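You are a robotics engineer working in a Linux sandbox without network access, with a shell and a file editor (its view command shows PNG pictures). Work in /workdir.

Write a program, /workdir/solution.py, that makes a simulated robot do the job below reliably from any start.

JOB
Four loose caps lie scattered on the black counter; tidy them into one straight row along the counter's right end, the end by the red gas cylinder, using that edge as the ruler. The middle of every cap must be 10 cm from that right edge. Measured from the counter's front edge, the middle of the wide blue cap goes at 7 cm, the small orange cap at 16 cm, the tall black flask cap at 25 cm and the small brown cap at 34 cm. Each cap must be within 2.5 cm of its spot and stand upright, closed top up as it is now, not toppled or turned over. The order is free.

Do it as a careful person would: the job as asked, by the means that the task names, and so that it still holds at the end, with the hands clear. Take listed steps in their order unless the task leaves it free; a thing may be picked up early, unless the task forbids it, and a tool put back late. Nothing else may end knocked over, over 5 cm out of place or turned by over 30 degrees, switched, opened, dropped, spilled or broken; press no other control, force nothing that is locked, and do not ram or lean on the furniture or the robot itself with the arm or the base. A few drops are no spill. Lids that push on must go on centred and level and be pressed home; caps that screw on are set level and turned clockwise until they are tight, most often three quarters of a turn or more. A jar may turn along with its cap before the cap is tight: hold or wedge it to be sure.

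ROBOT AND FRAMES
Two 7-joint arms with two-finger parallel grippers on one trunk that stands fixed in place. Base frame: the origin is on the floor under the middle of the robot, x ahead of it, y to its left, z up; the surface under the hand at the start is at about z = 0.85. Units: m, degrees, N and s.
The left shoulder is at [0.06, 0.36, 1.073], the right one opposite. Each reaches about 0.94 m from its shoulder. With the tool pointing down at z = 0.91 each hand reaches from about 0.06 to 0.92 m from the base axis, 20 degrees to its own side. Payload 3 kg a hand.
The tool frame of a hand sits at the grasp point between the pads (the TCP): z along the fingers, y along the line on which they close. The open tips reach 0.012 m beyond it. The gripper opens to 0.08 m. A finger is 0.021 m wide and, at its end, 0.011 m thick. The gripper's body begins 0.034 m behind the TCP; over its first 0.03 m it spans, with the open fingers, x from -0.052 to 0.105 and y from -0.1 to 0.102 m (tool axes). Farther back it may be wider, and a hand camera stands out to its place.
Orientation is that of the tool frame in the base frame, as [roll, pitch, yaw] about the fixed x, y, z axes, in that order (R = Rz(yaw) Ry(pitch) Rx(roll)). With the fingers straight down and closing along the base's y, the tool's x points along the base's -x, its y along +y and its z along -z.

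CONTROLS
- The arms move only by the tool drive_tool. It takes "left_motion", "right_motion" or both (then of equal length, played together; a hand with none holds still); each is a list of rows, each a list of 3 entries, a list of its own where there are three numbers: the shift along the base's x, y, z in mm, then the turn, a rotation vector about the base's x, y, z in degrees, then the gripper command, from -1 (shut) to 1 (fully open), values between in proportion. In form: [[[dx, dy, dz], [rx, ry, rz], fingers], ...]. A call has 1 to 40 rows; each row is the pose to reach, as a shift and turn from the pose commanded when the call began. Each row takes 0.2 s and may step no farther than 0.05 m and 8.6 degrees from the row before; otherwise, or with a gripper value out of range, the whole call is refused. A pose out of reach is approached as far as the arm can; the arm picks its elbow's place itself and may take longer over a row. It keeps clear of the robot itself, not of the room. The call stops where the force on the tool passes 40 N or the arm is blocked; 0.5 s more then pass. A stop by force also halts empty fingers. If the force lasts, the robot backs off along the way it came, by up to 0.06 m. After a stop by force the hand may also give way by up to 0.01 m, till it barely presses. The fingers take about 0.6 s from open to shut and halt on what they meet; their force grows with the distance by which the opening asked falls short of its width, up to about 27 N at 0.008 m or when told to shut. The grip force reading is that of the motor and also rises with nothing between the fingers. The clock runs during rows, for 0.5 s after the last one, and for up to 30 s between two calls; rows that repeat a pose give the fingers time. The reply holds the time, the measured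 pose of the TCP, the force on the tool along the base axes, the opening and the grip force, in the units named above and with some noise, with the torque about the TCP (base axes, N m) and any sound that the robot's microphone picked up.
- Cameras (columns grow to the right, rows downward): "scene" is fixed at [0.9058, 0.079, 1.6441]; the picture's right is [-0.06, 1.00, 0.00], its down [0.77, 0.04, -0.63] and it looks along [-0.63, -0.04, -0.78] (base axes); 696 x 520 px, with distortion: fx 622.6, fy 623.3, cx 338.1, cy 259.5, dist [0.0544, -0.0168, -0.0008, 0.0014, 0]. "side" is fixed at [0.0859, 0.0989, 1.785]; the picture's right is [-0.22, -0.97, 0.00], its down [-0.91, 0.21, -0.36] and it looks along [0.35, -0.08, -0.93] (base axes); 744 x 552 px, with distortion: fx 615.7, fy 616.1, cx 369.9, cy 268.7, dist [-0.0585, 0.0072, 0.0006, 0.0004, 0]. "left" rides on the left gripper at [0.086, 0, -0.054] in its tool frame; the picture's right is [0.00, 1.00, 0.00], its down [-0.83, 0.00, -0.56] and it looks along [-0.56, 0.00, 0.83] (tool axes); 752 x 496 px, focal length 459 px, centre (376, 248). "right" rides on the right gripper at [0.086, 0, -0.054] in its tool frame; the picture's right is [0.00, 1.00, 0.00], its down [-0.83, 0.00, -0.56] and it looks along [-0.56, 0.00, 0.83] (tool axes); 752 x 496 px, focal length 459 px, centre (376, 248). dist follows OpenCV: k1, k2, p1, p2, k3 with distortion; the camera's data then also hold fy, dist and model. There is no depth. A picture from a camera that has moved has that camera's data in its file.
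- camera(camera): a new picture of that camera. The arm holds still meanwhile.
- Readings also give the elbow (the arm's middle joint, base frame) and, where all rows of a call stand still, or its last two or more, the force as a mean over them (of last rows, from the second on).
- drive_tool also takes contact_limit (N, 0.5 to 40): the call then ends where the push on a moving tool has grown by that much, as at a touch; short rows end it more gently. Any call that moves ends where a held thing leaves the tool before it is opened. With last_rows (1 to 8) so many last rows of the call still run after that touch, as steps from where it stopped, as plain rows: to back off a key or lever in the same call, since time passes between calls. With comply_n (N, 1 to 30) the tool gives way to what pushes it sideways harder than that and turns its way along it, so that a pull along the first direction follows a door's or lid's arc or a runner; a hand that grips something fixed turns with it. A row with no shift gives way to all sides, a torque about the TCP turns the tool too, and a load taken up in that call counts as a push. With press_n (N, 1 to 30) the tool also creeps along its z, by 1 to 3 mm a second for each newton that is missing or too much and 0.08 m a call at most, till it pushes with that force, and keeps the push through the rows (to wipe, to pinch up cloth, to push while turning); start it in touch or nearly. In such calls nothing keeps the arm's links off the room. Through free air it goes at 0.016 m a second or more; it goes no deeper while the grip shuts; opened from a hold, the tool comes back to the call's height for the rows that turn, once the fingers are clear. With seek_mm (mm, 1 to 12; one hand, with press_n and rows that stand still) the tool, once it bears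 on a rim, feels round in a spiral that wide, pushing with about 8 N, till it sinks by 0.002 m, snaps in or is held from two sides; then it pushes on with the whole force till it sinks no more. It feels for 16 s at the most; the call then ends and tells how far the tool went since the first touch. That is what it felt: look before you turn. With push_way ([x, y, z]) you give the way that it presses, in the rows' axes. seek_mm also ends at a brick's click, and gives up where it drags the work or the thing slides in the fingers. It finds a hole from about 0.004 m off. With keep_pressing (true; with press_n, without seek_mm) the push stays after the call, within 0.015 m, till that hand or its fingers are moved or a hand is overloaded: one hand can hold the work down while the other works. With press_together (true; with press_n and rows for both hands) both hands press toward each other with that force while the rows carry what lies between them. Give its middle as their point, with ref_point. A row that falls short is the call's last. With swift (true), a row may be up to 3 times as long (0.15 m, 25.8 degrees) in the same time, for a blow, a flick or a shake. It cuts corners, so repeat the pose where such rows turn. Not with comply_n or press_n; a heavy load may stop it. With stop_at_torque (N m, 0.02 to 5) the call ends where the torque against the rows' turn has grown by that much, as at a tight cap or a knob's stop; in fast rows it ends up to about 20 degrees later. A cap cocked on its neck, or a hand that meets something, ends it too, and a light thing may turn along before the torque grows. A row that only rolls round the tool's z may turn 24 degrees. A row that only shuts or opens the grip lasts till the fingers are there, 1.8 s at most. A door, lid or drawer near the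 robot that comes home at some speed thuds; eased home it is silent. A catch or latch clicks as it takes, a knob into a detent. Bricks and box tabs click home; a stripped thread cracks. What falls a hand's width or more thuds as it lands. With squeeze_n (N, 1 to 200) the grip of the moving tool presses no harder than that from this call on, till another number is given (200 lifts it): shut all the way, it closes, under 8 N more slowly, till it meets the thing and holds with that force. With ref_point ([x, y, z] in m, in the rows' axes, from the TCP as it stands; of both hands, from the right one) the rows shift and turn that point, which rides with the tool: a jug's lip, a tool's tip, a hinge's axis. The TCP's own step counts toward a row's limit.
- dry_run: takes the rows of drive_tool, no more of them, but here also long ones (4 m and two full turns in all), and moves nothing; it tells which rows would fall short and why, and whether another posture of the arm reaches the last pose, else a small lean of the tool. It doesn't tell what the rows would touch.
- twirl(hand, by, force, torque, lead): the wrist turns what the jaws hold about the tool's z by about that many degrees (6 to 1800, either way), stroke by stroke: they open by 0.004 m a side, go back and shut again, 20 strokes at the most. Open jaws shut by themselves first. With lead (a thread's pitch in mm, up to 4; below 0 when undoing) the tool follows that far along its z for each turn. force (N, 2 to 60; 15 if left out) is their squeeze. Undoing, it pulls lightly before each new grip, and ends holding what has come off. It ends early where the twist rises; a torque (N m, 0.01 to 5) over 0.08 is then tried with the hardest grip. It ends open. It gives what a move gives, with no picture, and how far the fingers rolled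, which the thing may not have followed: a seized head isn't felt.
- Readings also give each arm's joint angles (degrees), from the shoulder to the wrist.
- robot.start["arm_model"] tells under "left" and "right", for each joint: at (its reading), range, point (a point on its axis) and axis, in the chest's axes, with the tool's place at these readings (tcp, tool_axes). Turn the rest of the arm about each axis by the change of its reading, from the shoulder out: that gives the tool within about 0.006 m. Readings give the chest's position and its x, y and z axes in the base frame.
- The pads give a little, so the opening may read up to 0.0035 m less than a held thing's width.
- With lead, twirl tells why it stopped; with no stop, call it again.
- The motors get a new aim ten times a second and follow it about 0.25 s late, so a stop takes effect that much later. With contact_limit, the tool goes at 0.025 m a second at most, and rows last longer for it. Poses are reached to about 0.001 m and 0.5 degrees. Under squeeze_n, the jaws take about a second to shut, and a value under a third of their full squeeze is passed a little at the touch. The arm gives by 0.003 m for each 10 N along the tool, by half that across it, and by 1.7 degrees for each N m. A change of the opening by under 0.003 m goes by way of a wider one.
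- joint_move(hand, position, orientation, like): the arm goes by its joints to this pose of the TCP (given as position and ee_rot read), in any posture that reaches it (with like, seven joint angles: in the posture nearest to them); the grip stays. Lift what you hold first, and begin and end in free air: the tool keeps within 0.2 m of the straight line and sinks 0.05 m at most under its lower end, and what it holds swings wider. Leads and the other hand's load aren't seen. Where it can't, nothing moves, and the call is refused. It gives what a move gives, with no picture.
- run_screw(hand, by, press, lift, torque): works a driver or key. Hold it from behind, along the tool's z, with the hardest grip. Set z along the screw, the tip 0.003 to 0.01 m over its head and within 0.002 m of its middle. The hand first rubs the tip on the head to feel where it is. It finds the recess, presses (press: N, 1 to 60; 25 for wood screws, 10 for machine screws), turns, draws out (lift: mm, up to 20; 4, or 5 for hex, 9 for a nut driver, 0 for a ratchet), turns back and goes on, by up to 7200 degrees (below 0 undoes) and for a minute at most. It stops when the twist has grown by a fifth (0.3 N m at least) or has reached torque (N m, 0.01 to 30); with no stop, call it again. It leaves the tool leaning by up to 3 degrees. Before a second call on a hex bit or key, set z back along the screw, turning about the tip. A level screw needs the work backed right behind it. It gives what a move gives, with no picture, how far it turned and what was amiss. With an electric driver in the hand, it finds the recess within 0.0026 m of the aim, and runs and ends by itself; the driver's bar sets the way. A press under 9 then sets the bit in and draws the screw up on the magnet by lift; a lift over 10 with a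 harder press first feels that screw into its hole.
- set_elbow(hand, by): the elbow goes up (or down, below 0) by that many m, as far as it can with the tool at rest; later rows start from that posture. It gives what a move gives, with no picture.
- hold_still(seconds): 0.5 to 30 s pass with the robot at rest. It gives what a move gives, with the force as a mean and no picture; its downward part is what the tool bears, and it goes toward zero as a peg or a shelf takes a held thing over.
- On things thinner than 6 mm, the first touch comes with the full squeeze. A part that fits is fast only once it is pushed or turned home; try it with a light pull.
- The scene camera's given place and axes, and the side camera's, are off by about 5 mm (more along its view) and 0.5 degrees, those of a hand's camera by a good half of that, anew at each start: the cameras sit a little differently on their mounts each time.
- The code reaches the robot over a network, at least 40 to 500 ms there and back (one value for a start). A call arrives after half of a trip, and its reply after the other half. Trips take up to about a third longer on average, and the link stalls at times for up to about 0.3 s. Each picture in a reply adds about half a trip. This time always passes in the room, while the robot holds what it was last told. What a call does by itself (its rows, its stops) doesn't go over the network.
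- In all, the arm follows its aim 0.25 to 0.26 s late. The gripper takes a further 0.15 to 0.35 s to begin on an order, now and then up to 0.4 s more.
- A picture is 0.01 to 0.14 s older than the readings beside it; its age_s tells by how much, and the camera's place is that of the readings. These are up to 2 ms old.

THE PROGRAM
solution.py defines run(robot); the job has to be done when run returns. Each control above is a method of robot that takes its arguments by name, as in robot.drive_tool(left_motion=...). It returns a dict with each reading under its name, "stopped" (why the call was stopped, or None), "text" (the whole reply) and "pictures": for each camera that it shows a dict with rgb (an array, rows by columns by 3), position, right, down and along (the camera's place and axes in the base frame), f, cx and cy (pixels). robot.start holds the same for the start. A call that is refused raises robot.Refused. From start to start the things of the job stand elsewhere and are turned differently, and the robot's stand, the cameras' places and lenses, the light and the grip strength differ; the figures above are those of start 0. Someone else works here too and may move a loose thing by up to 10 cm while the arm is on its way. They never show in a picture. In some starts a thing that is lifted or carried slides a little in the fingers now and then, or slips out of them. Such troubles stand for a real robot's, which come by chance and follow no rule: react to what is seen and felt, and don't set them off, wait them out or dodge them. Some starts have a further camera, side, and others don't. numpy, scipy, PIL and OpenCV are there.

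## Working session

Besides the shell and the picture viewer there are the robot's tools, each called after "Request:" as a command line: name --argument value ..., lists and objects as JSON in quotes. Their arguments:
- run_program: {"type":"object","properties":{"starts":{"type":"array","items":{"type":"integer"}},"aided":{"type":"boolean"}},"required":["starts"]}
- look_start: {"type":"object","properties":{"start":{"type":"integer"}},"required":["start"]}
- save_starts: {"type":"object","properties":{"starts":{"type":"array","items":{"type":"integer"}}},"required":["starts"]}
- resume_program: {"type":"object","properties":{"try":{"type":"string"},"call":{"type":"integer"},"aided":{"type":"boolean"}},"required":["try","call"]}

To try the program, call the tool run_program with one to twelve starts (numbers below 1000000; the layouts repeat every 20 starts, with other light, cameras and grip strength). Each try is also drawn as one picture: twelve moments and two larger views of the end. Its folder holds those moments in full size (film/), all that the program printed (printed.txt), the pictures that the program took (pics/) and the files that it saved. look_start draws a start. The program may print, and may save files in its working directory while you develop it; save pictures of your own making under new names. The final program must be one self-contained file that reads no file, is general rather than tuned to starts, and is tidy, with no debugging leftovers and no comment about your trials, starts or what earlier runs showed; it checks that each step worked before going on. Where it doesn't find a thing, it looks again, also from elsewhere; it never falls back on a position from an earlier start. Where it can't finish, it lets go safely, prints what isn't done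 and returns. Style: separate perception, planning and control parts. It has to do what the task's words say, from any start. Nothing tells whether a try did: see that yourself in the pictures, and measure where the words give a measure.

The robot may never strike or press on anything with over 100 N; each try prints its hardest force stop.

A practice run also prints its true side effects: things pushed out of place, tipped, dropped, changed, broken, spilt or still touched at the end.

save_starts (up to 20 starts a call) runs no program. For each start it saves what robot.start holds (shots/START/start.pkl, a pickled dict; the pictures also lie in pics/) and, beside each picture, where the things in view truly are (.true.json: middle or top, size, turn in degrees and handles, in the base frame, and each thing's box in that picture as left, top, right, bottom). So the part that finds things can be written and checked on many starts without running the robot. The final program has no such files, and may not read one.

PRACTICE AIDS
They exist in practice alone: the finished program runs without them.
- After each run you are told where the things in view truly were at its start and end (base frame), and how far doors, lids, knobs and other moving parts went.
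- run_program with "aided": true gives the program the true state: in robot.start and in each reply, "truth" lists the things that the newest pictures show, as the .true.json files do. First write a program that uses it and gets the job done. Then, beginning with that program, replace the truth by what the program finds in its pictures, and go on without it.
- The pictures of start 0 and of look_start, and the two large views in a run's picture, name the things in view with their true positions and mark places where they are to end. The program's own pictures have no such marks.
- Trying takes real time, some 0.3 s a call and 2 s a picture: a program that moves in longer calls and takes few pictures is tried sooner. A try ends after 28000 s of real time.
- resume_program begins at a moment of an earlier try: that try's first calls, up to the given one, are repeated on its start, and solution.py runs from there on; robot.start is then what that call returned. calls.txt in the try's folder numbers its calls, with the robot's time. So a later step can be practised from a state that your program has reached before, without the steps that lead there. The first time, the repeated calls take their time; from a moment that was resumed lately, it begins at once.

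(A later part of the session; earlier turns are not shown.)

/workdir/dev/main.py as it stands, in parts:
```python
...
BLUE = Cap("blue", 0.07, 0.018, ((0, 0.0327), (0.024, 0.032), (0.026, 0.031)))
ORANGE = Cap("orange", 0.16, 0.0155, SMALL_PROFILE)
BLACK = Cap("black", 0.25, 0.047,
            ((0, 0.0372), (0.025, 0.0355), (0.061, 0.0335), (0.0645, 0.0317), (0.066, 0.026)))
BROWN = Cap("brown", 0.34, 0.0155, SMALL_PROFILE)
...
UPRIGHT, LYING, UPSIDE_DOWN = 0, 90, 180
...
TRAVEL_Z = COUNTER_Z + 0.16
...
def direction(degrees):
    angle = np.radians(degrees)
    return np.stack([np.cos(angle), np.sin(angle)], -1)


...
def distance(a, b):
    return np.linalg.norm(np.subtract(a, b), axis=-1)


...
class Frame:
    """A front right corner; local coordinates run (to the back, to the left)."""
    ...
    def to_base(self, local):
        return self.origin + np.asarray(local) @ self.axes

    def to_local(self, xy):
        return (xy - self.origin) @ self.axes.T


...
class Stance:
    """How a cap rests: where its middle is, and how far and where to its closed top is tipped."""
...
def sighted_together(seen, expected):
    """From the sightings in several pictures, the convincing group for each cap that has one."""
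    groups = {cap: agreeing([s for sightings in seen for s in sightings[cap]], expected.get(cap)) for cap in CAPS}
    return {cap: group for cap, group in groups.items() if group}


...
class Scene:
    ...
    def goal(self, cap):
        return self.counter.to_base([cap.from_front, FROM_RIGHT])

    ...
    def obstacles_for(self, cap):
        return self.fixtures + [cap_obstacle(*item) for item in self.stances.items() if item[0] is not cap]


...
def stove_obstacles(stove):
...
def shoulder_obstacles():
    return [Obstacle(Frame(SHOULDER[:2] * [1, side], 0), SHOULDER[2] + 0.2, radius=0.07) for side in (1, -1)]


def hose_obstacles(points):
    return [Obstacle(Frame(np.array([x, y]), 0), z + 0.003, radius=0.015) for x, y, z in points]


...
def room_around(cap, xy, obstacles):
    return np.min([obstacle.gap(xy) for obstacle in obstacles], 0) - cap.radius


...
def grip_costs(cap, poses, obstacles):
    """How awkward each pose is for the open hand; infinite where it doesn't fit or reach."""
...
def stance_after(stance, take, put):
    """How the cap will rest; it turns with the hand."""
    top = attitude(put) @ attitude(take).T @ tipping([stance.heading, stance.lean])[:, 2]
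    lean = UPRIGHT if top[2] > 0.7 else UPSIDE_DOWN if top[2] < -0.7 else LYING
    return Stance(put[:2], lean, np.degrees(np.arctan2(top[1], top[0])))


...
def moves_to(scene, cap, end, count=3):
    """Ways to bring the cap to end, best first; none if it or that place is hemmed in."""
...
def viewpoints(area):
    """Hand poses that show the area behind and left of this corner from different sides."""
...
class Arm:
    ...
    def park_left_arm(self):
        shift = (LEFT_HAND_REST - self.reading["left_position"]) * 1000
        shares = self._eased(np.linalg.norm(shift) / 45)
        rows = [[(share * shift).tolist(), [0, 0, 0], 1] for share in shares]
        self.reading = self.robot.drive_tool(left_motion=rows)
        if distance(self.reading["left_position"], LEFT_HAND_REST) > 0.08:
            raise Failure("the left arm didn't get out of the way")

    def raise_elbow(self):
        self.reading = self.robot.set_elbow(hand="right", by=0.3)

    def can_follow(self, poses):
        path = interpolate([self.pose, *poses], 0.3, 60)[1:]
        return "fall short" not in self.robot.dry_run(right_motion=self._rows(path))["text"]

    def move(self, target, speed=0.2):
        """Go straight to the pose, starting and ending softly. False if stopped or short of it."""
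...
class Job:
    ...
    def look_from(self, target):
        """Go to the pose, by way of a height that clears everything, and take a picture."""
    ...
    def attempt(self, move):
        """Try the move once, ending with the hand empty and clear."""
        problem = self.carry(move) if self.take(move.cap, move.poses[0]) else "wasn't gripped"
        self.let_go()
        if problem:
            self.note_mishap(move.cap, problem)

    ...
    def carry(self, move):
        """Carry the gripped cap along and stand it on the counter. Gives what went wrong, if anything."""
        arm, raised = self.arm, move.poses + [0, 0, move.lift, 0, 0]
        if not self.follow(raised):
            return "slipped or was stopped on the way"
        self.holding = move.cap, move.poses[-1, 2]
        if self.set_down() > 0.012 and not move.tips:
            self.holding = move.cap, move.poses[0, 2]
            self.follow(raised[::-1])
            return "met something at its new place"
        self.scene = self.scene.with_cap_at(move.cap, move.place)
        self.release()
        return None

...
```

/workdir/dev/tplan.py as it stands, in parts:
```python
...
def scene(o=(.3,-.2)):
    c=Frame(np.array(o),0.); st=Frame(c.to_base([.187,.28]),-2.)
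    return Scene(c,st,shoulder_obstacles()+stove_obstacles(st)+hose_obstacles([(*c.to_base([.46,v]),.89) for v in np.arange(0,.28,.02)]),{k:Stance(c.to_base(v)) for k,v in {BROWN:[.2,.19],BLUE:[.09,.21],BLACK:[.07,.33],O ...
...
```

Request:
run_program --starts '[13,26,47,68,89,110,131,152]' --aided true

```text
start 13: the program ran to its end; ended at 257 s after 104 calls; force stops 0; side effects: none; picture: runs/012_start13/film.png
truly, at the start (base frame, m): lid middle [0.5, -0.01, 0.859], turned -90.0 degrees; right counter end top [0.5, -0.07, 0.85], turned -90.0 degrees; flask cup middle [0.37, 0.13, 0.883], turned -90.0 degrees; lid middle [0.38, 0.24, 0.859], turned -90.0 degrees; lid middle [0.39, 0.01, 0.863], turned -90.0 degrees; right pan support middle [0.665, 0.229, 0.953], turned -92.0 degrees; right burner knob middle [0.487, 0.247, 0.906], turned to 0.0 degrees (shut 0.0, open 165.0); gas stove middle [0.659, 0.356, 0.906], turned -92.0 degrees; left pan support middle [0.673, 0.499, 0.953], turned -92.0 degrees; left burner knob middle [0.495, 0.516, 0.906], turned to 0.0 degrees (shut 0.0, open 165.0)
truly, at the end (base frame, m): lid middle [0.638, -0.095, 0.859], turned -121.0 degrees; right counter end top [0.5, -0.07, 0.85], turned -90.0 degrees; flask cup middle [0.549, -0.1, 0.883], turned -93.0 degrees; lid middle [0.46, -0.099, 0.859], turned -100.0 degrees; lid middle [0.368, -0.1, 0.863], turned -90.0 degrees; right burner knob middle [0.487, 0.247, 0.906], turned to 0.0 degrees (shut 0.0, open 165.0); right pan support middle [0.665, 0.229, 0.953], turned -92.0 degrees; left burner knob middle [0.495, 0.516, 0.906], turned to 0.0 degrees (shut 0.0, open 165.0)
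truly, parts that move: right burner knob turns from 0 (shut) to 165 (open) degrees: 0 at the start, 0 to 0 on the way, 0 at the end; left burner knob turns from 0 (shut) to 165 (open) degrees: 0 at the start, 0 to 0 on the way, 0 at the end; right pantry cupboard door turns from 0 (shut) to 108 (open) degrees: 0 at the start, 0 to 0 on the way, 0 at the end
done: all four caps stand in the row

start 26: the program ran to its end; ended at 320 s after 129 calls; force stops 0; side effects: none; picture: runs/012_start26/film.png
truly, at the start (base frame, m): lid middle [0.5, -0.01, 0.859], turned -90.0 degrees; right counter end top [0.5, -0.07, 0.85], turned -90.0 degrees; flask cup middle [0.37, 0.13, 0.883], turned -90.0 degrees; lid middle [0.38, 0.24, 0.859], turned -90.0 degrees; lid middle [0.39, 0.01, 0.863], turned -90.0 degrees; right pan support middle [0.665, 0.229, 0.953], turned -92.0 degrees; gas stove middle [0.659, 0.356, 0.906], turned -92.0 degrees; right burner knob middle [0.487, 0.247, 0.906], turned to 0.0 degrees (shut 0.0, open 165.0); left pan support middle [0.673, 0.499, 0.953], turned -92.0 degrees; gas hose middle [0.779, -0.239, 0.743]
truly, at the end (base frame, m): lid middle [0.639, -0.1, 0.859], turned -90.0 degrees; right counter end top [0.5, -0.07, 0.85], turned -90.0 degrees; flask cup middle [0.55, -0.099, 0.883], turned -90.0 degrees; lid middle [0.458, -0.101, 0.859], turned -110.0 degrees; lid middle [0.37, -0.1, 0.863], turned -92.0 degrees; right burner knob middle [0.487, 0.247, 0.906], turned to 0.0 degrees (shut 0.0, open 165.0); right pan support middle [0.665, 0.229, 0.953], turned -92.0 degrees; left burner knob middle [0.495, 0.516, 0.906], turned to 0.0 degrees (shut 0.0, open 165.0); marble mortar middle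 [0.453, 0.75, 0.877], turned -90.0 degrees; marble pestle middle [0.485, 0.689, 0.865], turned -134.0 degrees
truly, parts that move: right burner knob turns from 0 (shut) to 165 (open) degrees: 0 at the start, 0 to 0 on the way, 0 at the end; right pantry cupboard door turns from 0 (shut) to 108 (open) degrees: 0 at the start, 0 to 0 on the way, 0 at the end; gas regulator switch turns from 0 (shut) to 90 (open) degrees: 90 at the start, 90 to 90 on the way, 90 at the end; left burner knob turns from 0 (shut) to 165 (open) degrees: 0 at the start, 0 to 0 on the way, 0 at the end
the blue cap slipped or was stopped on the way
done: all four caps stand in the row

start 47: the program ran to its end; ended at 256 s after 106 calls; force stops 0; side effects: none; picture: runs/012_start47/film.png
truly, at the start (base frame, m): lid middle [0.5, 0.04, 0.859], turned -90.0 degrees; right counter end top [0.5, -0.02, 0.85], turned -90.0 degrees; flask cup middle [0.37, 0.18, 0.883], turned -90.0 degrees; lid middle [0.38, 0.29, 0.859], turned -90.0 degrees; lid middle [0.39, 0.06, 0.863], turned -90.0 degrees; right burner knob middle [0.487, 0.297, 0.906], turned to 0.0 degrees (shut 0.0, open 165.0); right pan support middle [0.665, 0.279, 0.953], turned -92.0 degrees; gas stove middle [0.659, 0.406, 0.906], turned -92.0 degrees; left burner knob middle [0.495, 0.566, 0.906], turned to 0.0 degrees (shut 0.0, open 165.0); left pan support middle [0.673, 0.549, 0.953], turned -92.0 degrees; gas hose middle [0.779, -0.189, 0.743]
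truly, at the end (base frame, m): lid middle [0.641, -0.05, 0.859], turned -130.0 degrees; right counter end top [0.5, -0.02, 0.85], turned -90.0 degrees; flask cup middle [0.551, -0.048, 0.883], turned -89.0 degrees; lid middle [0.46, -0.051, 0.859], turned -140.0 degrees; lid middle [0.369, -0.048, 0.863], turned -90.0 degrees; right burner knob middle [0.487, 0.297, 0.906], turned to 0.0 degrees (shut 0.0, open 165.0); right pan support middle [0.665, 0.279, 0.953], turned -92.0 degrees; left burner knob middle [0.495, 0.566, 0.906], turned to 0.0 degrees (shut 0.0, open 165.0)
truly, parts that move: right burner knob turns from 0 (shut) to 165 (open) degrees: 0 at the start, 0 to 0 on the way, 0 at the end; left burner knob turns from 0 (shut) to 165 (open) degrees: 0 at the start, 0 to 0 on the way, 0 at the end; right pantry cupboard door turns from 0 (shut) to 108 (open) degrees: 0 at the start, 0 to 0 on the way, 0 at the end
done: all four caps stand in the row

start 68: the program ran to its end; ended at 281 s after 108 calls; force stops 0; side effects: none; picture: runs/012_start68/film.png
truly, at the start (base frame, m): lid middle [0.5, 0.04, 0.859], turned -90.0 degrees; right counter end top [0.5, -0.02, 0.85], turned -90.0 degrees; flask cup middle [0.37, 0.18, 0.883], turned -90.0 degrees; lid middle [0.38, 0.29, 0.859], turned -90.0 degrees; lid middle [0.39, 0.06, 0.863], turned -90.0 degrees; right pan support middle [0.665, 0.279, 0.953], turned -92.0 degrees; gas stove middle [0.659, 0.406, 0.906], turned -92.0 degrees; right burner knob middle [0.487, 0.297, 0.906], turned to 0.0 degrees (shut 0.0, open 165.0); left pan support middle [0.673, 0.549, 0.953], turned -92.0 degrees; left burner knob middle [0.495, 0.566, 0.906], turned to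 0.0 degrees (shut 0.0, open 165.0); gas hose middle [0.779, -0.189, 0.743]
truly, at the end (base frame, m): lid middle [0.638, -0.05, 0.859], turned -130.0 degrees; right counter end top [0.5, -0.02, 0.85], turned -90.0 degrees; flask cup middle [0.551, -0.049, 0.883], turned -90.0 degrees; lid middle [0.46, -0.05, 0.859], turned -140.0 degrees; lid middle [0.37, -0.05, 0.863], turned -90.0 degrees; right pan support middle [0.665, 0.279, 0.953], turned -92.0 degrees; right burner knob middle [0.487, 0.297, 0.906], turned to 0.0 degrees (shut 0.0, open 165.0); left burner knob middle [0.495, 0.566, 0.906], turned to 0.0 degrees (shut 0.0, open 165.0)
truly, parts that move: right burner knob turns from 0 (shut) to 165 (open) degrees: 0 at the start, 0 to 0 on the way, 0 at the end; left burner knob turns from 0 (shut) to 165 (open) degrees: 0 at the start, 0 to 0 on the way, 0 at the end; right pantry cupboard door turns from 0 (shut) to 108 (open) degrees: 0 at the start, 0 to 0 on the way, 0 at the end; gas regulator switch turns from 0 (shut) to 90 (open) degrees: 90 at the start, 90 to 90 on the way, 90 at the end
done: all four caps stand in the row

start 89: the program ran to its end; ended at 266 s after 106 calls; force stops 0; side effects: none; picture: runs/012_start89/film.png
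truly, at the start (base frame, m): lid middle [0.5, -0.06, 0.859], turned -90.0 degrees; right counter end top [0.5, -0.12, 0.85], turned -90.0 degrees; flask cup middle [0.37, 0.08, 0.883], turned -90.0 degrees; lid middle [0.38, 0.19, 0.859], turned -90.0 degrees; lid middle [0.39, -0.04, 0.863], turned -90.0 degrees; right pan support middle [0.665, 0.179, 0.953], turned -92.0 degrees; right burner knob middle [0.487, 0.197, 0.906], turned to 0.0 degrees (shut 0.0, open 165.0); gas stove middle [0.659, 0.306, 0.906], turned -92.0 degrees; left pan support middle [0.673, 0.449, 0.953], turned -92.0 degrees; gas hose middle [0.779, -0.289, 0.743]
truly, at the end (base frame, m): lid middle [0.639, -0.151, 0.859], turned -90.0 degrees; right counter end top [0.5, -0.12, 0.85], turned -90.0 degrees; flask cup middle [0.549, -0.15, 0.883], turned -90.0 degrees; lid middle [0.459, -0.149, 0.859], turned -30.0 degrees; lid middle [0.369, -0.15, 0.863], turned -91.0 degrees; right burner knob middle [0.487, 0.197, 0.906], turned to 0.0 degrees (shut 0.0, open 165.0); right pan support middle [0.665, 0.179, 0.953], turned -92.0 degrees
truly, parts that move: right burner knob turns from 0 (shut) to 165 (open) degrees: 0 at the start, 0 to 0 on the way, 0 at the end; left burner knob turns from 0 (shut) to 165 (open) degrees: 0 at the start, 0 to 0 on the way, 0 at the end
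done: all four caps stand in the row

start 110: the program ran to its end; ended at 242 s after 103 calls; force stops 0; side effects: none; picture: runs/012_start110/film.png
truly, at the start (base frame, m): lid middle [0.55, -0.06, 0.859], turned -90.0 degrees; right counter end top [0.55, -0.12, 0.85], turned -90.0 degrees; flask cup middle [0.42, 0.08, 0.883], turned -90.0 degrees; lid middle [0.43, 0.19, 0.859], turned -90.0 degrees; lid middle [0.44, -0.04, 0.863], turned -90.0 degrees; right burner knob middle [0.537, 0.197, 0.906], turned to 0.0 degrees (shut 0.0, open 165.0); right pan support middle [0.715, 0.179, 0.953], turned -92.0 degrees; gas stove middle [0.709, 0.305, 0.906], turned -92.0 degrees; left burner knob middle [0.545, 0.466, 0.906], turned to 0.0 degrees (shut 0.0, open 165.0); left pan support middle [0.723, 0.449, 0.953], turned -92.0 degrees
truly, at the end (base frame, m): lid middle [0.69, -0.15, 0.859], turned -90.0 degrees; right counter end top [0.55, -0.12, 0.85], turned -90.0 degrees; flask cup middle [0.599, -0.15, 0.883], turned -91.0 degrees; lid middle [0.511, -0.15, 0.859], turned -140.0 degrees; lid middle [0.42, -0.149, 0.863], turned -90.0 degrees; right burner knob middle [0.537, 0.197, 0.906], turned to 0.0 degrees (shut 0.0, open 165.0); right pan support middle [0.715, 0.179, 0.953], turned -92.0 degrees; marble mortar middle [0.503, 0.7, 0.877], turned -90.0 degrees
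truly, parts that move: right burner knob turns from 0 (shut) to 165 (open) degrees: 0 at the start, 0 to 0 on the way, 0 at the end; left burner knob turns from 0 (shut) to 165 (open) degrees: 0 at the start, 0 to 0 on the way, 0 at the end; gas regulator switch turns from 0 (shut) to 90 (open) degrees: 90 at the start, 90 to 90 on the way, 90 at the end
done: all four caps stand in the row

start 131: the program ran to its end; ended at 380 s after 152 calls; force stops 0; side effects: none; picture: runs/012_start131/film.png
truly, at the start (base frame, m): lid middle [0.55, -0.06, 0.859], turned -90.0 degrees; right counter end top [0.55, -0.12, 0.85], turned -90.0 degrees; flask cup middle [0.42, 0.08, 0.883], turned -90.0 degrees; lid middle [0.43, 0.19, 0.859], turned -90.0 degrees; lid middle [0.44, -0.04, 0.863], turned -90.0 degrees; right pan support middle [0.715, 0.179, 0.953], turned -92.0 degrees; right burner knob middle [0.537, 0.197, 0.906], turned to 0.0 degrees (shut 0.0, open 165.0); gas stove middle [0.709, 0.305, 0.906], turned -92.0 degrees; left pan support middle [0.723, 0.449, 0.953], turned -92.0 degrees; left burner knob middle [0.545, 0.466, 0.906], turned to 0.0 degrees (shut 0.0, open 165.0); gas hose middle [0.829, -0.289, 0.743]
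truly, at the end (base frame, m): lid middle [0.69, -0.15, 0.859], turned -90.0 degrees; right counter end top [0.55, -0.12, 0.85], turned -90.0 degrees; flask cup middle [0.599, -0.15, 0.883], turned -90.0 degrees; lid middle [0.51, -0.15, 0.859], turned -53.0 degrees; lid middle [0.42, -0.15, 0.863], turned -90.0 degrees; right burner knob middle [0.537, 0.197, 0.906], turned to 0.0 degrees (shut 0.0, open 165.0); right pan support middle [0.715, 0.179, 0.953], turned -92.0 degrees
truly, parts that move: right burner knob turns from 0 (shut) to 165 (open) degrees: 0 at the start, 0 to 0 on the way, 0 at the end; left burner knob turns from 0 (shut) to 165 (open) degrees: 0 at the start, 0 to 0 on the way, 0 at the end; right pantry cupboard door turns from 0 (shut) to 108 (open) degrees: 0 at the start, 0 to 0 on the way, 0 at the end
the orange cap slipped or was stopped on the way
the orange cap slipped or was stopped on the way
done: all four caps stand in the row

start 152: the program ran to its end; ended at 428 s after 161 calls; force stops 0; side effects: none; picture: runs/012_start152/film.png
truly, at the start (base frame, m): lid middle [0.45, -0.01, 0.859], turned -90.0 degrees; right counter end top [0.45, -0.07, 0.85], turned -90.0 degrees; flask cup middle [0.32, 0.13, 0.883], turned -90.0 degrees; lid middle [0.33, 0.24, 0.859], turned -90.0 degrees; lid middle [0.34, 0.01, 0.863], turned -90.0 degrees; right pan support middle [0.615, 0.229, 0.953], turned -92.0 degrees; gas stove middle [0.609, 0.356, 0.906], turned -92.0 degrees; right burner knob middle [0.437, 0.247, 0.906], turned to 0.0 degrees (shut 0.0, open 165.0); left pan support middle [0.623, 0.499, 0.953], turned -92.0 degrees; gas hose middle [0.729, -0.239, 0.743]
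truly, at the end (base frame, m): lid middle [0.593, -0.1, 0.859], turned -90.0 degrees; right counter end top [0.45, -0.07, 0.85], turned -90.0 degrees; flask cup middle [0.503, -0.1, 0.883], turned -88.0 degrees; lid middle [0.413, -0.1, 0.859], turned -90.0 degrees; lid middle [0.323, -0.101, 0.863], turned -90.0 degrees; right burner knob middle [0.437, 0.247, 0.906], turned to 0.0 degrees (shut 0.0, open 165.0); right pan support middle [0.615, 0.229, 0.953], turned -92.0 degrees
truly, parts that move: right burner knob turns from 0 (shut) to 165 (open) degrees: 0 at the start, 0 to 0 on the way, 0 at the end; left burner knob turns from 0 (shut) to 165 (open) degrees: 0 at the start, 0 to 0 on the way, 0 at the end; right pantry cupboard door turns from 0 (shut) to 108 (open) degrees: 0 at the start, 0 to 0 on the way, 0 at the end; gas regulator switch turns from 0 (shut) to 90 (open) degrees: 90 at the start, 90 to 90 on the way, 90 at the end
the black cap met something at its new place
the orange cap slipped or was stopped on the way
done: all four caps stand in the row
```

```bash
cd /workdir && grep -n "note_mishap" runs/012_start{26,131,152}/trace.txt; n=$(grep -n "met something" runs/012_start152/trace.txt | head -1 | cut -d: -f1); sed -n "$((n-32)),$((n+22))p" runs/012_start152/trace.txt | cut -c1-330; echo; cat /tmp/s1.txt /tmp/s2.txt
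```

```text
runs/012_start26/trace.txt:74:# note_mishap 0.0s ('blue', 'slipped or was stopped on the way')
runs/012_start131/trace.txt:202:# note_mishap 0.0s ('orange', 'slipped or was stopped on the way')
runs/012_start131/trace.txt:257:# note_mishap 0.0s ('orange', 'slipped or was stopped on the way')
runs/012_start152/trace.txt:169:# note_mishap 0.0s ('black', 'met something at its new place')
runs/012_start152/trace.txt:269:# note_mishap 0.0s ('orange', 'slipped or was stopped on the way')
  truth [([0.593, -0.1, 0.859], 0.018, 0), ([0.32, 0.13, 0.883], 0.066, 0), ([0.33, 0.24, 0.859], 0.018, 0), ([0.323, -0.101, 0.863], 0.026, 0)]
    sightings []
    sightings [([0.331, 0.24], 0, 0.94, True)]
    sightings [([0.321, 0.129], 0, 0.88, True)]
    sightings []
# look_closely 1.3s ('black', [], ([0.0675, 0.3289], 0, 0))
drive_tool 3 {} 184.4 [0.3208, 0.1291, 1.0023] [-179.8, -0.2, -140.1] w 0.0802 F [0.1, -0.2, -0.2] j [16.5, 8.1, 46.5, 122.0, -7.5, 52.9, 27.3] 
# move 0.0s (True, array([ 0.3205,  0.1289,  1.003 , 40.    ,  0.    ]), 'err mm', array([ 0.3,  0.2, -0.7]))
hold_still  {'seconds': 0.5} 185.8 [0.3209, 0.1291, 1.0023] [-179.8, -0.2, -140.1] w 0.0802 F [0.1, -0.2, 0.7] j [16.5, 8.1, 46.5, 122.0, -7.5, 52.9, 27.3] 
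# settle_at 0.0s [0.4 0.2]
drive_tool 25 {'contact_limit': 6} 191.6 [0.3208, 0.1282, 0.8971] [-179.8, -0.2, -140.1] w 0.0802 F [-0.2, -0.1, 0.3] j [19.9, 21.1, 42.1, 125.5, -21.7, 41.0, 37.0] 
drive_tool 1 {} 193.6 [0.3209, 0.1282, 0.8973] [180.0, -0.2, -140.1] w 0.0713 F [0.5, 0.0, -0.3] j [19.7, 21.0, 42.3, 125.6, -21.5, 40.7, 36.8] 
drive_tool 1 {} 194.6 [0.3209, 0.1282, 0.8973] [179.9, -0.2, -140.1] w 0.0713 F [-0.3, 0.4, 0.2] j [19.7, 21.0, 42.3, 125.6, -21.5, 40.7, 36.8] 
drive_tool 6 {} 197.2 [0.3205, 0.1291, 0.9339] [179.9, 0.0, -140.1] w 0.0712 F [0.3, 0.9, -1.0] j [17.5, 16.4, 45.1, 125.0, -16.5, 44.4, 33.5] 
# move 0.0s (True, array([ 0.3205,  0.1289,  0.934 , 40.    ,  0.    ]), 'err mm', array([-0. ,  0.2, -0.1]))
drive_tool 12 {} 200.4 [0.3871, 0.0351, 0.9338] [179.9, 0.0, -140.1] w 0.0712 F [-0.9, -0.4, -0.8] j [6.4, 7.8, 43.9, 133.8, -8.1, 40.9, 16.3] 
# move 0.0s (True, array([ 0.388,  0.035,  0.934, 40.   ,  0.   ]), 'err mm', array([-0.9,  0.1, -0.2]))
drive_tool 17 {} 204.7 [0.5026, -0.0994, 0.9336] [179.9, 0.0, -140.1] w 0.0712 F [-0.5, -0.1, 0.3] j [-4.8, 7.0, 35.2, 133.7, -6.1, 40.8, -5.1] 
# move 0.0s (True, array([ 0.503, -0.1  ,  0.934, 40.   ,  0.   ]), 'err mm', array([-0.4,  0.6, -0.4]))
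drive_tool 15 {'contact_limit': 4} 206.6 [0.5027, -0.0994, 0.9183] [179.9, -0.1, -140.1] w 0.0712 F [0.8, 0.3, -0.1] j [-4.3, 9.2, 34.5, 134.0, -8.1, 38.8, -3.7] stopped in row 5 (right hand): the force on the tool changed by as much as was asked; the 
drive_tool 11 {'contact_limit': 4} 207.9 [0.5026, -0.0995, 0.9178] [179.9, 0.0, -140.1] w 0.0712 F [0.6, 0.8, -0.5] j [-4.2, 9.2, 34.4, 134.1, -8.2, 38.6, -3.7] stopped in row 2 (right hand): the force on the tool changed by as much as was asked; the 
drive_tool 4 {} 209.6 [0.5044, -0.1002, 0.9342] [179.9, 0.0, -140.1] w 0.0712 F [0.4, 1.3, -0.1] j [-4.6, 7.1, 34.9, 133.5, -6.1, 40.9, -5.3] 
# move 0.0s (True, array([ 0.503, -0.1  ,  0.934, 40.   ,  0.   ]), 'err mm', array([ 1.4, -0.2,  0.2]))
drive_tool 17 {} 213.9 [0.3894, 0.0344, 0.9352] [180.0, -0.1, -139.7] w 0.0712 F [0.4, -0.2, -0.6] j [7.9, 7.6, 42.2, 133.6, -7.7, 41.1, 15.3] 
# move 0.0s (True, array([ 0.388,  0.035,  0.934, 40.   ,  0.   ]), 'err mm', array([ 1.4, -0.6,  1.2]))
drive_tool 12 {} 217.1 [0.3204, 0.1288, 0.9357] [180.0, -0.1, -139.7] w 0.0712 F [-0.1, 0.5, -0.6] j [19.4, 15.6, 43.2, 125.1, -15.2, 44.5, 32.2] 
# move 0.0s (True, array([ 0.3205,  0.1289,  0.934 , 40.    ,  0.    ]), 'err mm', array([-0.1, -0.1,  1.7]))
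drive_tool 15 {'contact_limit': 4} 219.2 [0.3207, 0.1286, 0.9175] [-179.9, -0.1, -139.7] w 0.0712 F [-0.3, -0.3, 0.7] j [20.6, 17.8, 41.8, 125.5, -17.6, 42.5, 33.9] stopped in row 6 (right hand): the force on the tool changed by as much as was asked; the 
drive_tool 11 {'contact_limit': 4} 220.4 [0.3205, 0.1286, 0.9175] [180.0, -0.1, -139.7] w 0.0712 F [-0.9, 0.0, 0.3] j [20.6, 17.8, 41.8, 125.5, -17.5, 42.5, 33.8] stopped in row 2 (right hand): the force on the tool changed by as much as was asked; the 
drive_tool 1 {} 221.9 [0.3206, 0.1285, 0.9174] [180.0, -0.1, -139.7] w 0.08 F [-1.0, 0.0, 0.2] j [20.6, 17.8, 41.8, 125.5, -17.5, 42.5, 33.8] 
drive_tool 9 {} 224.5 [0.3204, 0.129, 1.0088] [180.0, -0.1, -139.7] w 0.08 F [0.4, 0.7, 0.7] j [17.1, 7.2, 45.8, 121.8, -6.3, 53.5, 26.2] 
# move 0.0s (True, array([ 0.3205,  0.1286,  1.01  , 40.3   ,  0.1   ]), 'err mm', array([-0.1,  0.4, -1.2]))
# note_mishap 0.0s ('black', 'met something at its new place')
drive_tool 10 {} 227.3 [0.3821, 0.0495, 1.2195] [-179.9, -15.1, 179.9] w 0.08 F [0.3, -0.2, -0.1] j [9.5, -0.7, 37.5, 96.1, 11.4, 94.9, 47.0] 
# move 0.0s (True, array([ 0.383,  0.05 ,  1.22 ,  0.   , 15.   ]), 'err mm', array([-0.9, -0.5, -0.5]))
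hold_still  {'seconds': 0.5} 228.7 [0.382, 0.0495, 1.2193] [-179.9, -15.1, 179.9] w 0.08 F [-0.1, -0.4, -0.3] j [9.6, -0.7, 37.5, 96.1, 11.4, 94.9, 47.0] 
camera taken
  truth [([0.593, -0.1, 0.859], 0.018, 0), ([0.321, 0.129, 0.883], 0.066, 0), ([0.33, 0.24, 0.859], 0.018, 0), ([0.323, -0.101, 0.863], 0.026, 0)]
    sightings [([0.325, -0.101], 0, 0.92, True)]
    sightings [([0.331, 0.239], 0, 0.93, True)]
    sightings [([0.322, 0.128], 0, 0.77, True), ([0.671, 0.039], 90, 0.51, False), ([0.317, 0.121], 0, 0.55, False)]
    sightings [([0.595, -0.101], 0, 0.82, True)]
set_elbow  {'hand': 'right', 'by': 0.3} 239.6 [0.382, 0.0495, 1.2193] [-179.9, -15.1, 179.9] w 0.08 F [0.4, 0.5, 0.4] j [9.6, -0.7, 37.5, 96.1, 11.4, 94.9, 47.0] 
drive_tool 21 {} 244.7 [0.322, 0.128, 1.0082] [-179.9, -0.1, -75.9] w 0.08 F [-0.6, 0.1, 0.0] j [17.7, 7.1, 45.0, 122.0, -6.4, 53.2, -37.7] 
# move 0.0s (True, array([  0.3217,   0.1275,   1.01  , 104.2762,   0.    ]), 'err mm', array([ 0.3,  0.5, -1.8]))
drive_tool 3 {} 246.1 [0.3227, 0.1274, 1.0028] [-179.8, -0.1, -76.0] w 0.08 F [-0.5, 0.0, 0.1] j [17.7, 7.4, 44.9, 122.4, -6.8, 52.4, -37.5] 
# move 0.0s (True, array([  0.3217,   0.1275,   1.003 , 104.2762,   0.    ]), 'err mm', array([ 1. , -0.1, -0.2]))
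hold_still  {'seconds': 0.5} 247.5 [0.3227, 0.1274, 1.0029] [-179.8, -0.1, -76.0] w 0.08 F [0.9, -0.4, -0.8] j [17.7, 7.4, 44.9, 122.4, -6.8, 52.4, -37.5] 
camera taken
  truth [([0.593, -0.1, 0.859], 0.018, 0), ([0.321, 0.129, 0.883], 0.066, 0), ([0.33, 0.24, 0.859], 0.018, 0), ([0.323, -0.101, 0.863], 0.026, 0)]
    sightings []
    sightings [([0.331, 0.24], 0, 0.93, True)]
    sightings [([0.321, 0.127], 0, 0.72, True), ([0.32, 0.125], 90, 0.54, False), ([0.322, 0.119], 0, 0.55, False)]
    sightings []
# look_closely 4.9s ('black', [], ([0.0684, 0.3271], 0, 0))

0.3 -0.2 brown [0.378 0.087] room 0.048 todo 2 3s ora/25/17/16 bro/34/19/16
0.25 -0.15 orange [0.173 0.048] room 0.036 todo 1 0s ora/25/17/16
0.25 -0.15 orange [0.048 0.463] room 0.078 todo 4 12s blu/26/28/0 bro/25/23/0 bla/37/28/0 ora/25/17/16
0.35 -0.15 orange [0.064 0.521] room 0.095 todo 3 5s bro/25/23/0 bla/37/44/0 ora/25/17/16
0.3 -0.2 brown [0.185 0.094] room 0.097 todo 4 7s blu/26/28/0 bro/25/35/0 bla/37/28/0 ora/25/17/16
0.25 -0.2 orange [0.209 0.144] room 0.003 todo 1 0s ora/25/10/16
0.3 -0.2 brown [0.263 0.154] room 0.101 todo 3 3s bro/25/23/0 bla/37/28/0 ora/25/17/16
0.3 -0.15 black [0.295 0.04 ] room 0.018 todo 2 2s ora/39/28/0 bla/37/43/0
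0.25 -0.2 orange [0.081 0.374] room 0.079 todo 1 0s ora/25/17/16
0.25 -0.15 brown [0.218 0.114] room 0.096 todo 3 3s bro/25/35/0 bla/37/28/0 ora/25/17/16
0.35 -0.15 brown [0.238 0.211] room 0.044 todo 3 6s bro/25/20/-12 bla/37/44/0 ora/25/17/16
0.25 -0.25 brown [0.25  0.116] room 0.128 todo 3 5s bro/25/48/0 bla/37/44/0 ora/25/17/16
0.3 -0.15 blue [0.052 0.187] room 0.086 todo 1 0s blu/26/30/0
0.3 -0.15 black [0.14  0.341] room 0.008 todo 2 2s ora/28/24/0 bla/37/20/16
0.3 -0.25 brown [0.266 0.132] room 0.122 todo 3 4s bro/25/35/0 bla/37/28/0 ora/25/17/16
0.25 -0.2 blue [0.171 0.244] room 0.003 todo 4 16s bro/25/18/0 bla/37/28/0 ora/25/25/-25 blu/26/16/32
0.35 -0.25 blue [0.047 0.151] room 0.105 todo 4 14s bro/25/23/0 bla/37/44/0 ora/25/23/-25 blu/26/44/0
0.25 -0.25 blue [0.128 0.102] room 0.052 todo 2 1s blu/26/26/0 ora/25/17/16
0.3 -0.15 orange [0.055 0.412] room 0.027 todo 3 7s bro/25/23/0 bla/37/24/0 ora/25/17/16
0.35 -0.2 black [0.113 0.351] room 0.036 todo 4 21s blu/26/42/0 bro/25/23/0 bla/37/20/0 ora/25/17/16
0.35 -0.15 brown [0.394 0.157] room 0.031 todo 1 1s bro/34/12/16
0.25 -0.2 orange [0.118 0.38 ] room 0.012 todo 4 53s blu/26/28/0 bro/25/23/0 bla/37/28/0 ora/25/14/-25
0.35 -0.25 orange [0.039 0.485] room 0.102 todo 2 20s bla/37/44/0 ora/25/17/16
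0.25 -0.15 blue [0.07  0.256] room 0.004 todo 4 116s blu/26/19/16 bro/25/23/0 bla/37/28/0 ora/25/17/16
0.35 -0.15 black [0.28  0.133] room 0.012 todo 1 2s bla/37/28/0
0.35 -0.2 brown [0.206 0.14 ] room 0.083 todo 4 13s bro/25/27/0 blu/26/28/0 bla/37/28/0 ora/25/17/16
0.35 -0.2 blue [0.099 0.058] room 0.022 todo 1 0s blu/26/42/0
0.35 -0.15 black [0.216 0.127] room 0.006 todo 1 0s bla/37/46/0
0.35 -0.15 brown [0.257 0.181] room 0.074 todo 4 10s blu/26/28/0 bro/25/23/0 bla/37/44/0 ora/25/17/16
0.25 -0.2 black [0.226 0.162] room 0.073 todo 2 3s ora/25/17/16 bla/37/34/0
0.25 -0.2 brown [0.384 0.097] room 0.042 todo 3 12s bro/25/30/-12 bla/37/28/0 ora/25/17/16
0.35 -0.25 orange [0.025 0.491] room 0.124 todo 1 1s ora/25/17/16
0.3 -0.2 black [0.039 0.331] room 0.059 todo 2 5s bla/37/29/0 ora/25/17/16
0.3 -0.25 orange [0.117 0.415] room 0.030 todo 1 1s ora/25/14/-25
0.3 -0.15 orange [0.072 0.54 ] room 0.097 todo 1 3s ora/25/17/16
0.25 -0.25 black [0.04 0.34] room 0.051 todo 4 42s blu/26/34/0 bro/25/23/0 bla/37/50/0 ora/25/17/16
0.3 -0.2 orange [0.167 0.138] room 0.035 todo 1 0s ora/25/17/16
0.25 -0.2 orange [0.063 0.51 ] room 0.092 todo 4 23s blu/26/28/0 bro/25/23/0 bla/37/28/0 ora/25/16/16
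0.3 -0.25 orange [0.114 0.432] room 0.032 todo 1 2s ora/25/14/-25
0.3 -0.2 brown [0.149 0.147] room 0.039 todo 3 14s bro/25/35/0 bla/37/28/0 ora/25/17/16
0.35 -0.15 orange [0.121 0.455] room 0.027 todo 4 12s blu/26/28/0 bro/25/23/0 bla/37/44/0 ora/25/14/-25
0.3 -0.15 black [0.111 0.386] room 0.005 todo 4 14s blu/26/37/0 bro/25/23/0 bla/37/19/0 ora/25/17/16
0.35 -0.2 black [0.085 0.239] room 0.069 todo 2 1s bla/37/50/0 ora/25/17/16
0.35 -0.15 brown [0.318 0.041] room 0.033 todo 1 0s bro/25/19/16
0.35 -0.15 blue [0.103 0.071] room 0.101 todo 4 10s bro/25/23/0 bla/37/44/0 ora/25/10/-12 blu/26/38/0
0.3 -0.25 brown [0.137 0.232] room 0.045 todo 3 7s bro/25/23/-12 bla/37/28/0 ora/25/17/16
0.3 -0.2 black [0.166 0.134] room 0.032 todo 2 1s bla/37/50/0 ora/25/17/16
0.3 -0.25 black [0.106 0.339] room 0.043 todo 3 6s bro/25/23/0 bla/37/24/0 ora/25/17/16
0.3 -0.25 orange [0.127 0.36 ] room 0.008 todo 2 1s bla/37/28/0 ora/25/14/-25
0.3 -0.2 brown [0.347 0.029] room 0.079 todo 3 6s bro/25/43/0 bla/37/28/0 ora/25/17/16
0.35 -0.2 blue [0.108 0.248] room 0.020 todo 4 20s blu/26/21/-25 bro/25/23/0 bla/37/28/0 ora/25/17/16
0.35 -0.2 blue [0.106 0.183] room 0.042 todo 4 17s bro/25/23/0 blu/26/27/0 bla/37/28/0 ora/25/17/16
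0.3 -0.15 orange [0.033 0.396] room 0.019 todo 4 34s blu/26/28/0 bro/25/23/0 bla/37/24/0 ora/25/17/16
0.3 -0.2 brown [0.126 0.153] room 0.025 todo 3 48s bro/25/31/0 bla/37/28/0 ora/25/17/16
0.35 -0.2 black [0.061 0.362] room 0.024 todo 4 113s blu/26/33/0 bro/25/23/0 bla/37/37/0 ora/25/17/16
0.3 -0.25 brown [0.191 0.22 ] room 0.038 todo 4 26s blu/26/28/0 bro/25/25/-25 bla/37/28/0 ora/25/17/16
0.3 -0.15 brown [0.375 0.113] room 0.050 todo 3 6s bro/25/22/0 bla/37/28/0 ora/25/17/16
0.3 -0.25 orange [0.13  0.456] room 0.018 todo 4 16s blu/26/28/0 bro/25/23/0 bla/37/28/0 ora/25/6/-25
0.35 -0.2 orange [0.17  0.139] room 0.032 todo 1 0s ora/25/17/16
0.35 -0.2 orange [0.064 0.511] room 0.091 todo 1 1s ora/25/17/16
0.35 -0.25 brown [0.209 0.223] room 0.034 todo 3 22s bro/25/22/-25 bla/37/44/0 ora/25/17/16
0.35 -0.2 brown [0.354 0.132] room 0.052 todo 1 2s bro/25/19/16
0.25 -0.2 black [0.069 0.366] room 0.018 todo 4 32s blu/26/37/0 bro/25/23/0 bla/37/29/0 ora/25/17/16
0.25 -0.2 orange [0.101 0.382] room 0.004 todo 4 17s blu/26/28/0 bro/25/23/0 bla/37/28/0 ora/25/10/-12
0.35 -0.25 black [0.179 0.148] room 0.049 todo 2 3s bla/37/42/0 ora/25/17/16
0.35 -0.25 black [0.107 0.331] room 0.041 todo 4 25s blu/26/25/0 bro/25/23/0 bla/37/25/0 ora/25/17/16
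0.25 -0.25 black [0.248 0.144] room 0.045 todo 2 2s ora/25/18/-12 bla/37/30/0
0.25 -0.2 brown [0.237 0.182] room 0.073 todo 3 8s bro/25/23/0 bla/37/28/0 ora/25/17/16
0.25 -0.25 blue [0.137 0.141] room 0.111 todo 3 6s blu/26/57/0 bla/37/44/0 ora/25/17/16
0.35 -0.2 black [0.255 0.192] room 0.045 todo 2 2s ora/25/21/0 bla/37/25/0
0.35 -0.15 orange [0.154 0.02 ] room 0.064 todo 1 0s ora/25/17/16
0.3 -0.25 orange [0.037 0.463] room 0.110 todo 1 1s ora/25/17/16
0.3 -0.15 black [0.305 0.179] room 0.030 todo 1 1s bla/37/25/0
0.25 -0.2 black [0.31  0.045] room 0.006 todo 2 3s ora/39/28/0 bla/37/29/0
0.35 -0.15 blue [0.107 0.18 ] room 0.042 todo 4 18s blu/26/29/0 bro/25/23/0 bla/37/44/0 ora/25/17/16
0.3 -0.25 blue [0.058 0.193] room 0.119 todo 2 1s ora/25/26/-25 blu/26/37/0
0.25 -0.25 blue [0.089 0.175] room 0.060 todo 4 20s blu/26/26/0 bro/25/23/0 bla/37/44/0 ora/25/17/16
0.3 -0.15 black [0.2   0.104] room 0.060 todo 2 2s bla/37/50/0 ora/25/17/16
0.25 -0.25 blue [0.083 0.059] room 0.035 todo 1 0s blu/26/39/0
0.3 -0.2 orange [0.105 0.181] room 0.036 todo 1 0s ora/25/17/16
```

```bash
cd /workdir && cat > dev/tr.py <<'EOF'
import sys,re,ast,numpy as np
from collections import defaultdict
G=defaultdict(list)
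for f in sys.argv[1:]:
    L=open(f).read().split('\n'); k=0; z=0; npic=0; pics=[]
    for l in L:
        if l.startswith('hold_still'): z=float(re.search(r'\[([^\]]*)\]',l).group(1).split(',')[2])
        if l.startswith('camera'): k=0; npic+=1
        if l.startswith('    sightings'):
            S=ast.literal_eval(l[14:]); name=['blue','orange','black','brown'][k%4]; k+=1
            ch=[s for s in S if s[3]]
            if ch:
                G[name,z>1.05,'chosen'].append(max(s[2] for s in ch))
                far=[s[2] for s in S if not s[3] and np.hypot(*np.subtract(s[0],ch[0][0]))>.02]; near=[s[2]-max(c[2] for c in ch) for s in S if not s[3] and s[1]!=ch[0][1] and np.hypot(*np.subtract(s[0],ch[0][0]))<=.02]
                if far: G[name,z>1.05,'far'].append(max(far))
                if near: G[name,z>1.05,'otherlean'].append(max(near))
        if l.startswith('# locate_caps'): pics.append(npic); npic=0
        if l.startswith('# look_closely') and "', []," not in l: print(f,l[:200])
    print(f,pics)
for k,v in sorted(G.items()): print(k,len(v),np.percentile(v,[0,10,50,100]).round(2))
EOF
python dev/tr.py runs/012_*/trace.txt; grep -h "^# survey" runs/012_*/trace.txt | cut -c1-260
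```

```text
runs/012_start110/trace.txt [6, 2, 2, 2, 2]
runs/012_start13/trace.txt [6, 2, 2, 2, 2]
runs/012_start131/trace.txt [6, 2, 2, 2, 3, 3, 2]
runs/012_start152/trace.txt [6, 2, 2, 3, 2, 3, 2]
runs/012_start26/trace.txt [6, 3, 2, 2, 2, 2]
runs/012_start47/trace.txt [6, 2, 2, 2, 2]
runs/012_start68/trace.txt [6, 2, 2, 2, 3]
runs/012_start89/trace.txt [6, 2, 2, 2, 2]
('black', False, 'chosen') 10 [0.72 0.76 0.86 0.9 ]
('black', False, 'far') 1 [0.51 0.51 0.51 0.51]
('black', False, 'otherlean') 1 [-0.18 -0.18 -0.18 -0.18]
('black', True, 'chosen') 53 [0.56 0.58 0.76 0.92]
('black', True, 'far') 4 [0.51 0.52 0.56 0.65]
('blue', False, 'chosen') 10 [0.88 0.89 0.92 0.95]
('blue', False, 'otherlean') 1 [-0.43 -0.43 -0.43 -0.43]
('blue', True, 'chosen') 54 [0.88 0.9  0.95 0.98]
('brown', False, 'chosen') 17 [0.55 0.74 0.81 0.87]
('brown', True, 'chosen') 54 [0.71 0.73 0.79 0.96]
('orange', False, 'chosen') 25 [0.93 0.93 0.95 0.99]
('orange', False, 'otherlean') 3 [-0.22 -0.21 -0.18 -0.15]
('orange', True, 'chosen') 54 [0.9  0.91 0.93 0.98]
('orange', True, 'otherlean') 3 [-0.46 -0.46 -0.45 -0.42]
# survey 22.6s (array([-2.1617, -1.6414, -2.2648, -1.0828,  0.4131,  0.4225]), Frame(origin=array([ 0.349, -0.25 ]), yaw=np.float64(0.0)), Frame(origin=array([0.5353, 0.0305]), yaw=np.float64(-2.25)), 18)
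# survey 23.5s (array([-2.997 ,  0.1298,  4.8762, -1.0077, -0.2005, -1.3846]), Frame(origin=array([ 0.299, -0.2  ]), yaw=np.float64(0.0)), Frame(origin=array([0.4854, 0.0799]), yaw=np.float64(-1.75)), 38)
# survey 22.9s (array([ 1.9696,  0.2363, -0.3528, -0.1682,  2.2453, -2.1028]), Frame(origin=array([ 0.3505, -0.2509]), yaw=np.float64(0.25)), Frame(origin=array([0.5388, 0.0282]), yaw=np.float64(-1.0)), 16)
# survey 23.7s (array([ 0.8422,  0.571 , -3.3352,  2.7874,  1.9851, -3.2749]), Frame(origin=array([ 0.253, -0.2  ]), yaw=np.float64(0.0)), Frame(origin=array([0.4374, 0.0789]), yaw=np.float64(-1.5)), 29)
# survey 23.8s (array([-1.4438,  2.4561, -1.1294,  0.9385, -4.4118, -4.0154]), Frame(origin=array([ 0.299, -0.2  ]), yaw=np.float64(0.0)), Frame(origin=array([0.4874, 0.0819]), yaw=np.float64(-1.75)), 36)
# survey 23.4s (array([ 1.4109,  0.8988, -6.6405, -5.0684,  2.2984, -3.9809]), Frame(origin=array([ 0.299, -0.15 ]), yaw=np.float64(0.0)), Frame(origin=array([0.4851, 0.1303]), yaw=np.float64(-2.0)), 43)
# survey 23.4s (array([-0.742 ,  0.2588, -2.4432,  0.0935, -0.9388, -4.6771]), Frame(origin=array([ 0.299, -0.15 ]), yaw=np.float64(0.0)), Frame(origin=array([0.4851, 0.1303]), yaw=np.float64(-2.0)), 45)
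# survey 23.8s (array([-1.6443, -0.802 ,  3.2932, -1.2716, -3.3857, -8.2924]), Frame(origin=array([ 0.299, -0.25 ]), yaw=np.float64(0.0)), Frame(origin=array([0.4859, 0.0299]), yaw=np.float64(-1.75)), 28)
```

```bash
cd /workdir && sed -i 's/return "met something at its new place"/return "touched down too early and was taken back"/' dev/main.py && cat > dev/exp_prepare.py <<'EOF'

# ---- experiment: make a mess with the truth, then let the program run ----
def PREPARE(p):
    robot=p._r; job=Job(robot); arm=job.arm; arm.park_left_arm()
    O=np.array([t for t in robot.start['truth'] if t['name']=='right counter end'][0]['top'][:2])-[.2,.13]
    c=Frame(O,0.); st=Frame(c.to_base([.187,.28]),-2.)
    job.scene=Scene(c,st,shoulder_obstacles()+stove_obstacles(st)+hose_obstacles([(*c.to_base([.46,v]),.89) for v in np.arange(0,.28,.02)]),{k:Stance(c.to_base(v)) for k,v in {BROWN:[.2,.19],BLUE:[.09,.21],BLACK:[.07,.33],ORANGE:[.08,.44]}.items()})
    rng=np.random.default_rng(int(robot.start['pictures']['right']['rgb'].sum()))
    def truth(cap):
        job.look_from(viewpoints(c)[0]); r=robot.camera(camera='right'); s=job.scene.stances[cap]
        T=[t for t in r['truth'] if t['name'] in('lid','flask cup') and abs(max(t['size'])-2*cap.radius)<.003]
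        T=[t for t in T if all(distance(t['centre'][:2],o.xy)>.01 for k,o in job.scene.stances.items() if k is not cap)]
        if not T: return
        t=T[0]; lean=round(t['tilt']/90)*90
        h=min((t['yaw']+90,t['yaw']-90),key=lambda a:abs((a-s.heading+180)%360-180))
        job.scene.stances[cap]=Stance(np.array(t['centre'][:2]),lean,h); arm.raise_elbow()
    def do(cap,stance,place):
        moves=[m for m in moves_to(replace(job.scene,stances={**job.scene.stances,cap:stance}),cap,place,12) if m.cost<22 and (m.tips or stance.lean==0)]
        if stance.lean: rng.shuffle(moves)
        for m in moves:
            above=np.r_[m.poses[0,:2],TRAVEL_Z,m.poses[0,3:]]
            if arm.can_follow([above,*m.poses]): break
        else: return False
        real=job.scene.stances[cap]
        arm.move(np.r_[above[:4],0]); job.attempt(m); job.scene.stances[cap]=stance_after(real,m.poses[0],m.poses[-1]); truth(cap); return True
    order=[BLUE,BROWN,BLACK,ORANGE]; k=rng.choice(KS); cap=order[k]; kind=rng.choice(KINDS)
    job.look_from(viewpoints(c)[0])
    if kind in('lying','upside'):
        for other in order[:k]: do(other,job.scene.stances[other],job.scene.goal(other))
        s=job.scene.stances[cap]
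        for _ in range(30):
            place=s.xy+rng.uniform(0,1)*(job.scene.goal(cap)-s.xy)+rng.normal(0,.02,2)
            if c.to_local(place).min()>.06 and do(cap,replace(s,lean=UPSIDE_DOWN),place): break
        s=job.scene.stances[cap]
        if kind=='upside' and s.lean==LYING:
            for _ in range(20):
                if do(cap,replace(s,heading=s.heading+180),s.xy+rng.normal(0,.02,2)): break
    elif kind=='tight':
        s=job.scene.stances[cap]
        for _ in range(3000):
            place=s.xy+rng.uniform(.03,.1)*direction(rng.uniform(0,360))
            if .006<room_around(cap,place,job.scene.obstacles_for(cap))<.012 and c.to_local(place).min()>cap.radius and do(cap,s,place): break
    else:
        left={'n':3}
        if kind=='early':
            f=Job.choose_move
            def g(self):
                if left['n'] and rng.random()<.7:
                    m=f(self); s=self.scene.stances[m.cap]
                    for _ in range(100):
                        xy=s.xy+rng.uniform(.02,.1)*direction(rng.uniform(0,360))
                        if room_around(m.cap,xy,self.scene.obstacles_for(m.cap))>.015 and c.to_local(xy).min()>.04: break
                    left['n']-=1; self.scene.stances[m.cap]=Stance(xy); print('belief shifted',m.cap.name,xy-s.xy)
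                return f(self)
            Job.choose_move=g
        else:
            f=Job.attempt
            def g(self,m):
                if left['n'] and rng.random()<.7 and not m.tips:
                    for _ in range(100):
                        d=rng.uniform(.01,.06)*direction(rng.uniform(0,360)); q=m.poses[:1]+np.r_[d,0,0,0]
                        if np.isfinite(grip_costs(m.cap,q,self.scene.obstacles_for(m.cap))[0]): break
                    left['n']-=1; m.poses[0]=q[0]; print('grip shifted',m.cap.name,d@direction([q[0,3],q[0,3]+90]).T)
                return f(self,m)
            Job.attempt=g
    print('PREPARED',kind,cap.name,{k.name:(c.to_local(s.xy).round(3).tolist(),s.lean,round(float(s.heading))) for k,s in job.scene.stances.items() if k is cap})
    p.start=robot.hold_still(seconds=.5)
KINDS=['lying','lying','upside']; KS=[0,1,2,3]
EOF
cat dev/main.py dev/wrap.py dev/exp_prepare.py > solution.py; python -c "import solution"
```

```text
(no output)
```

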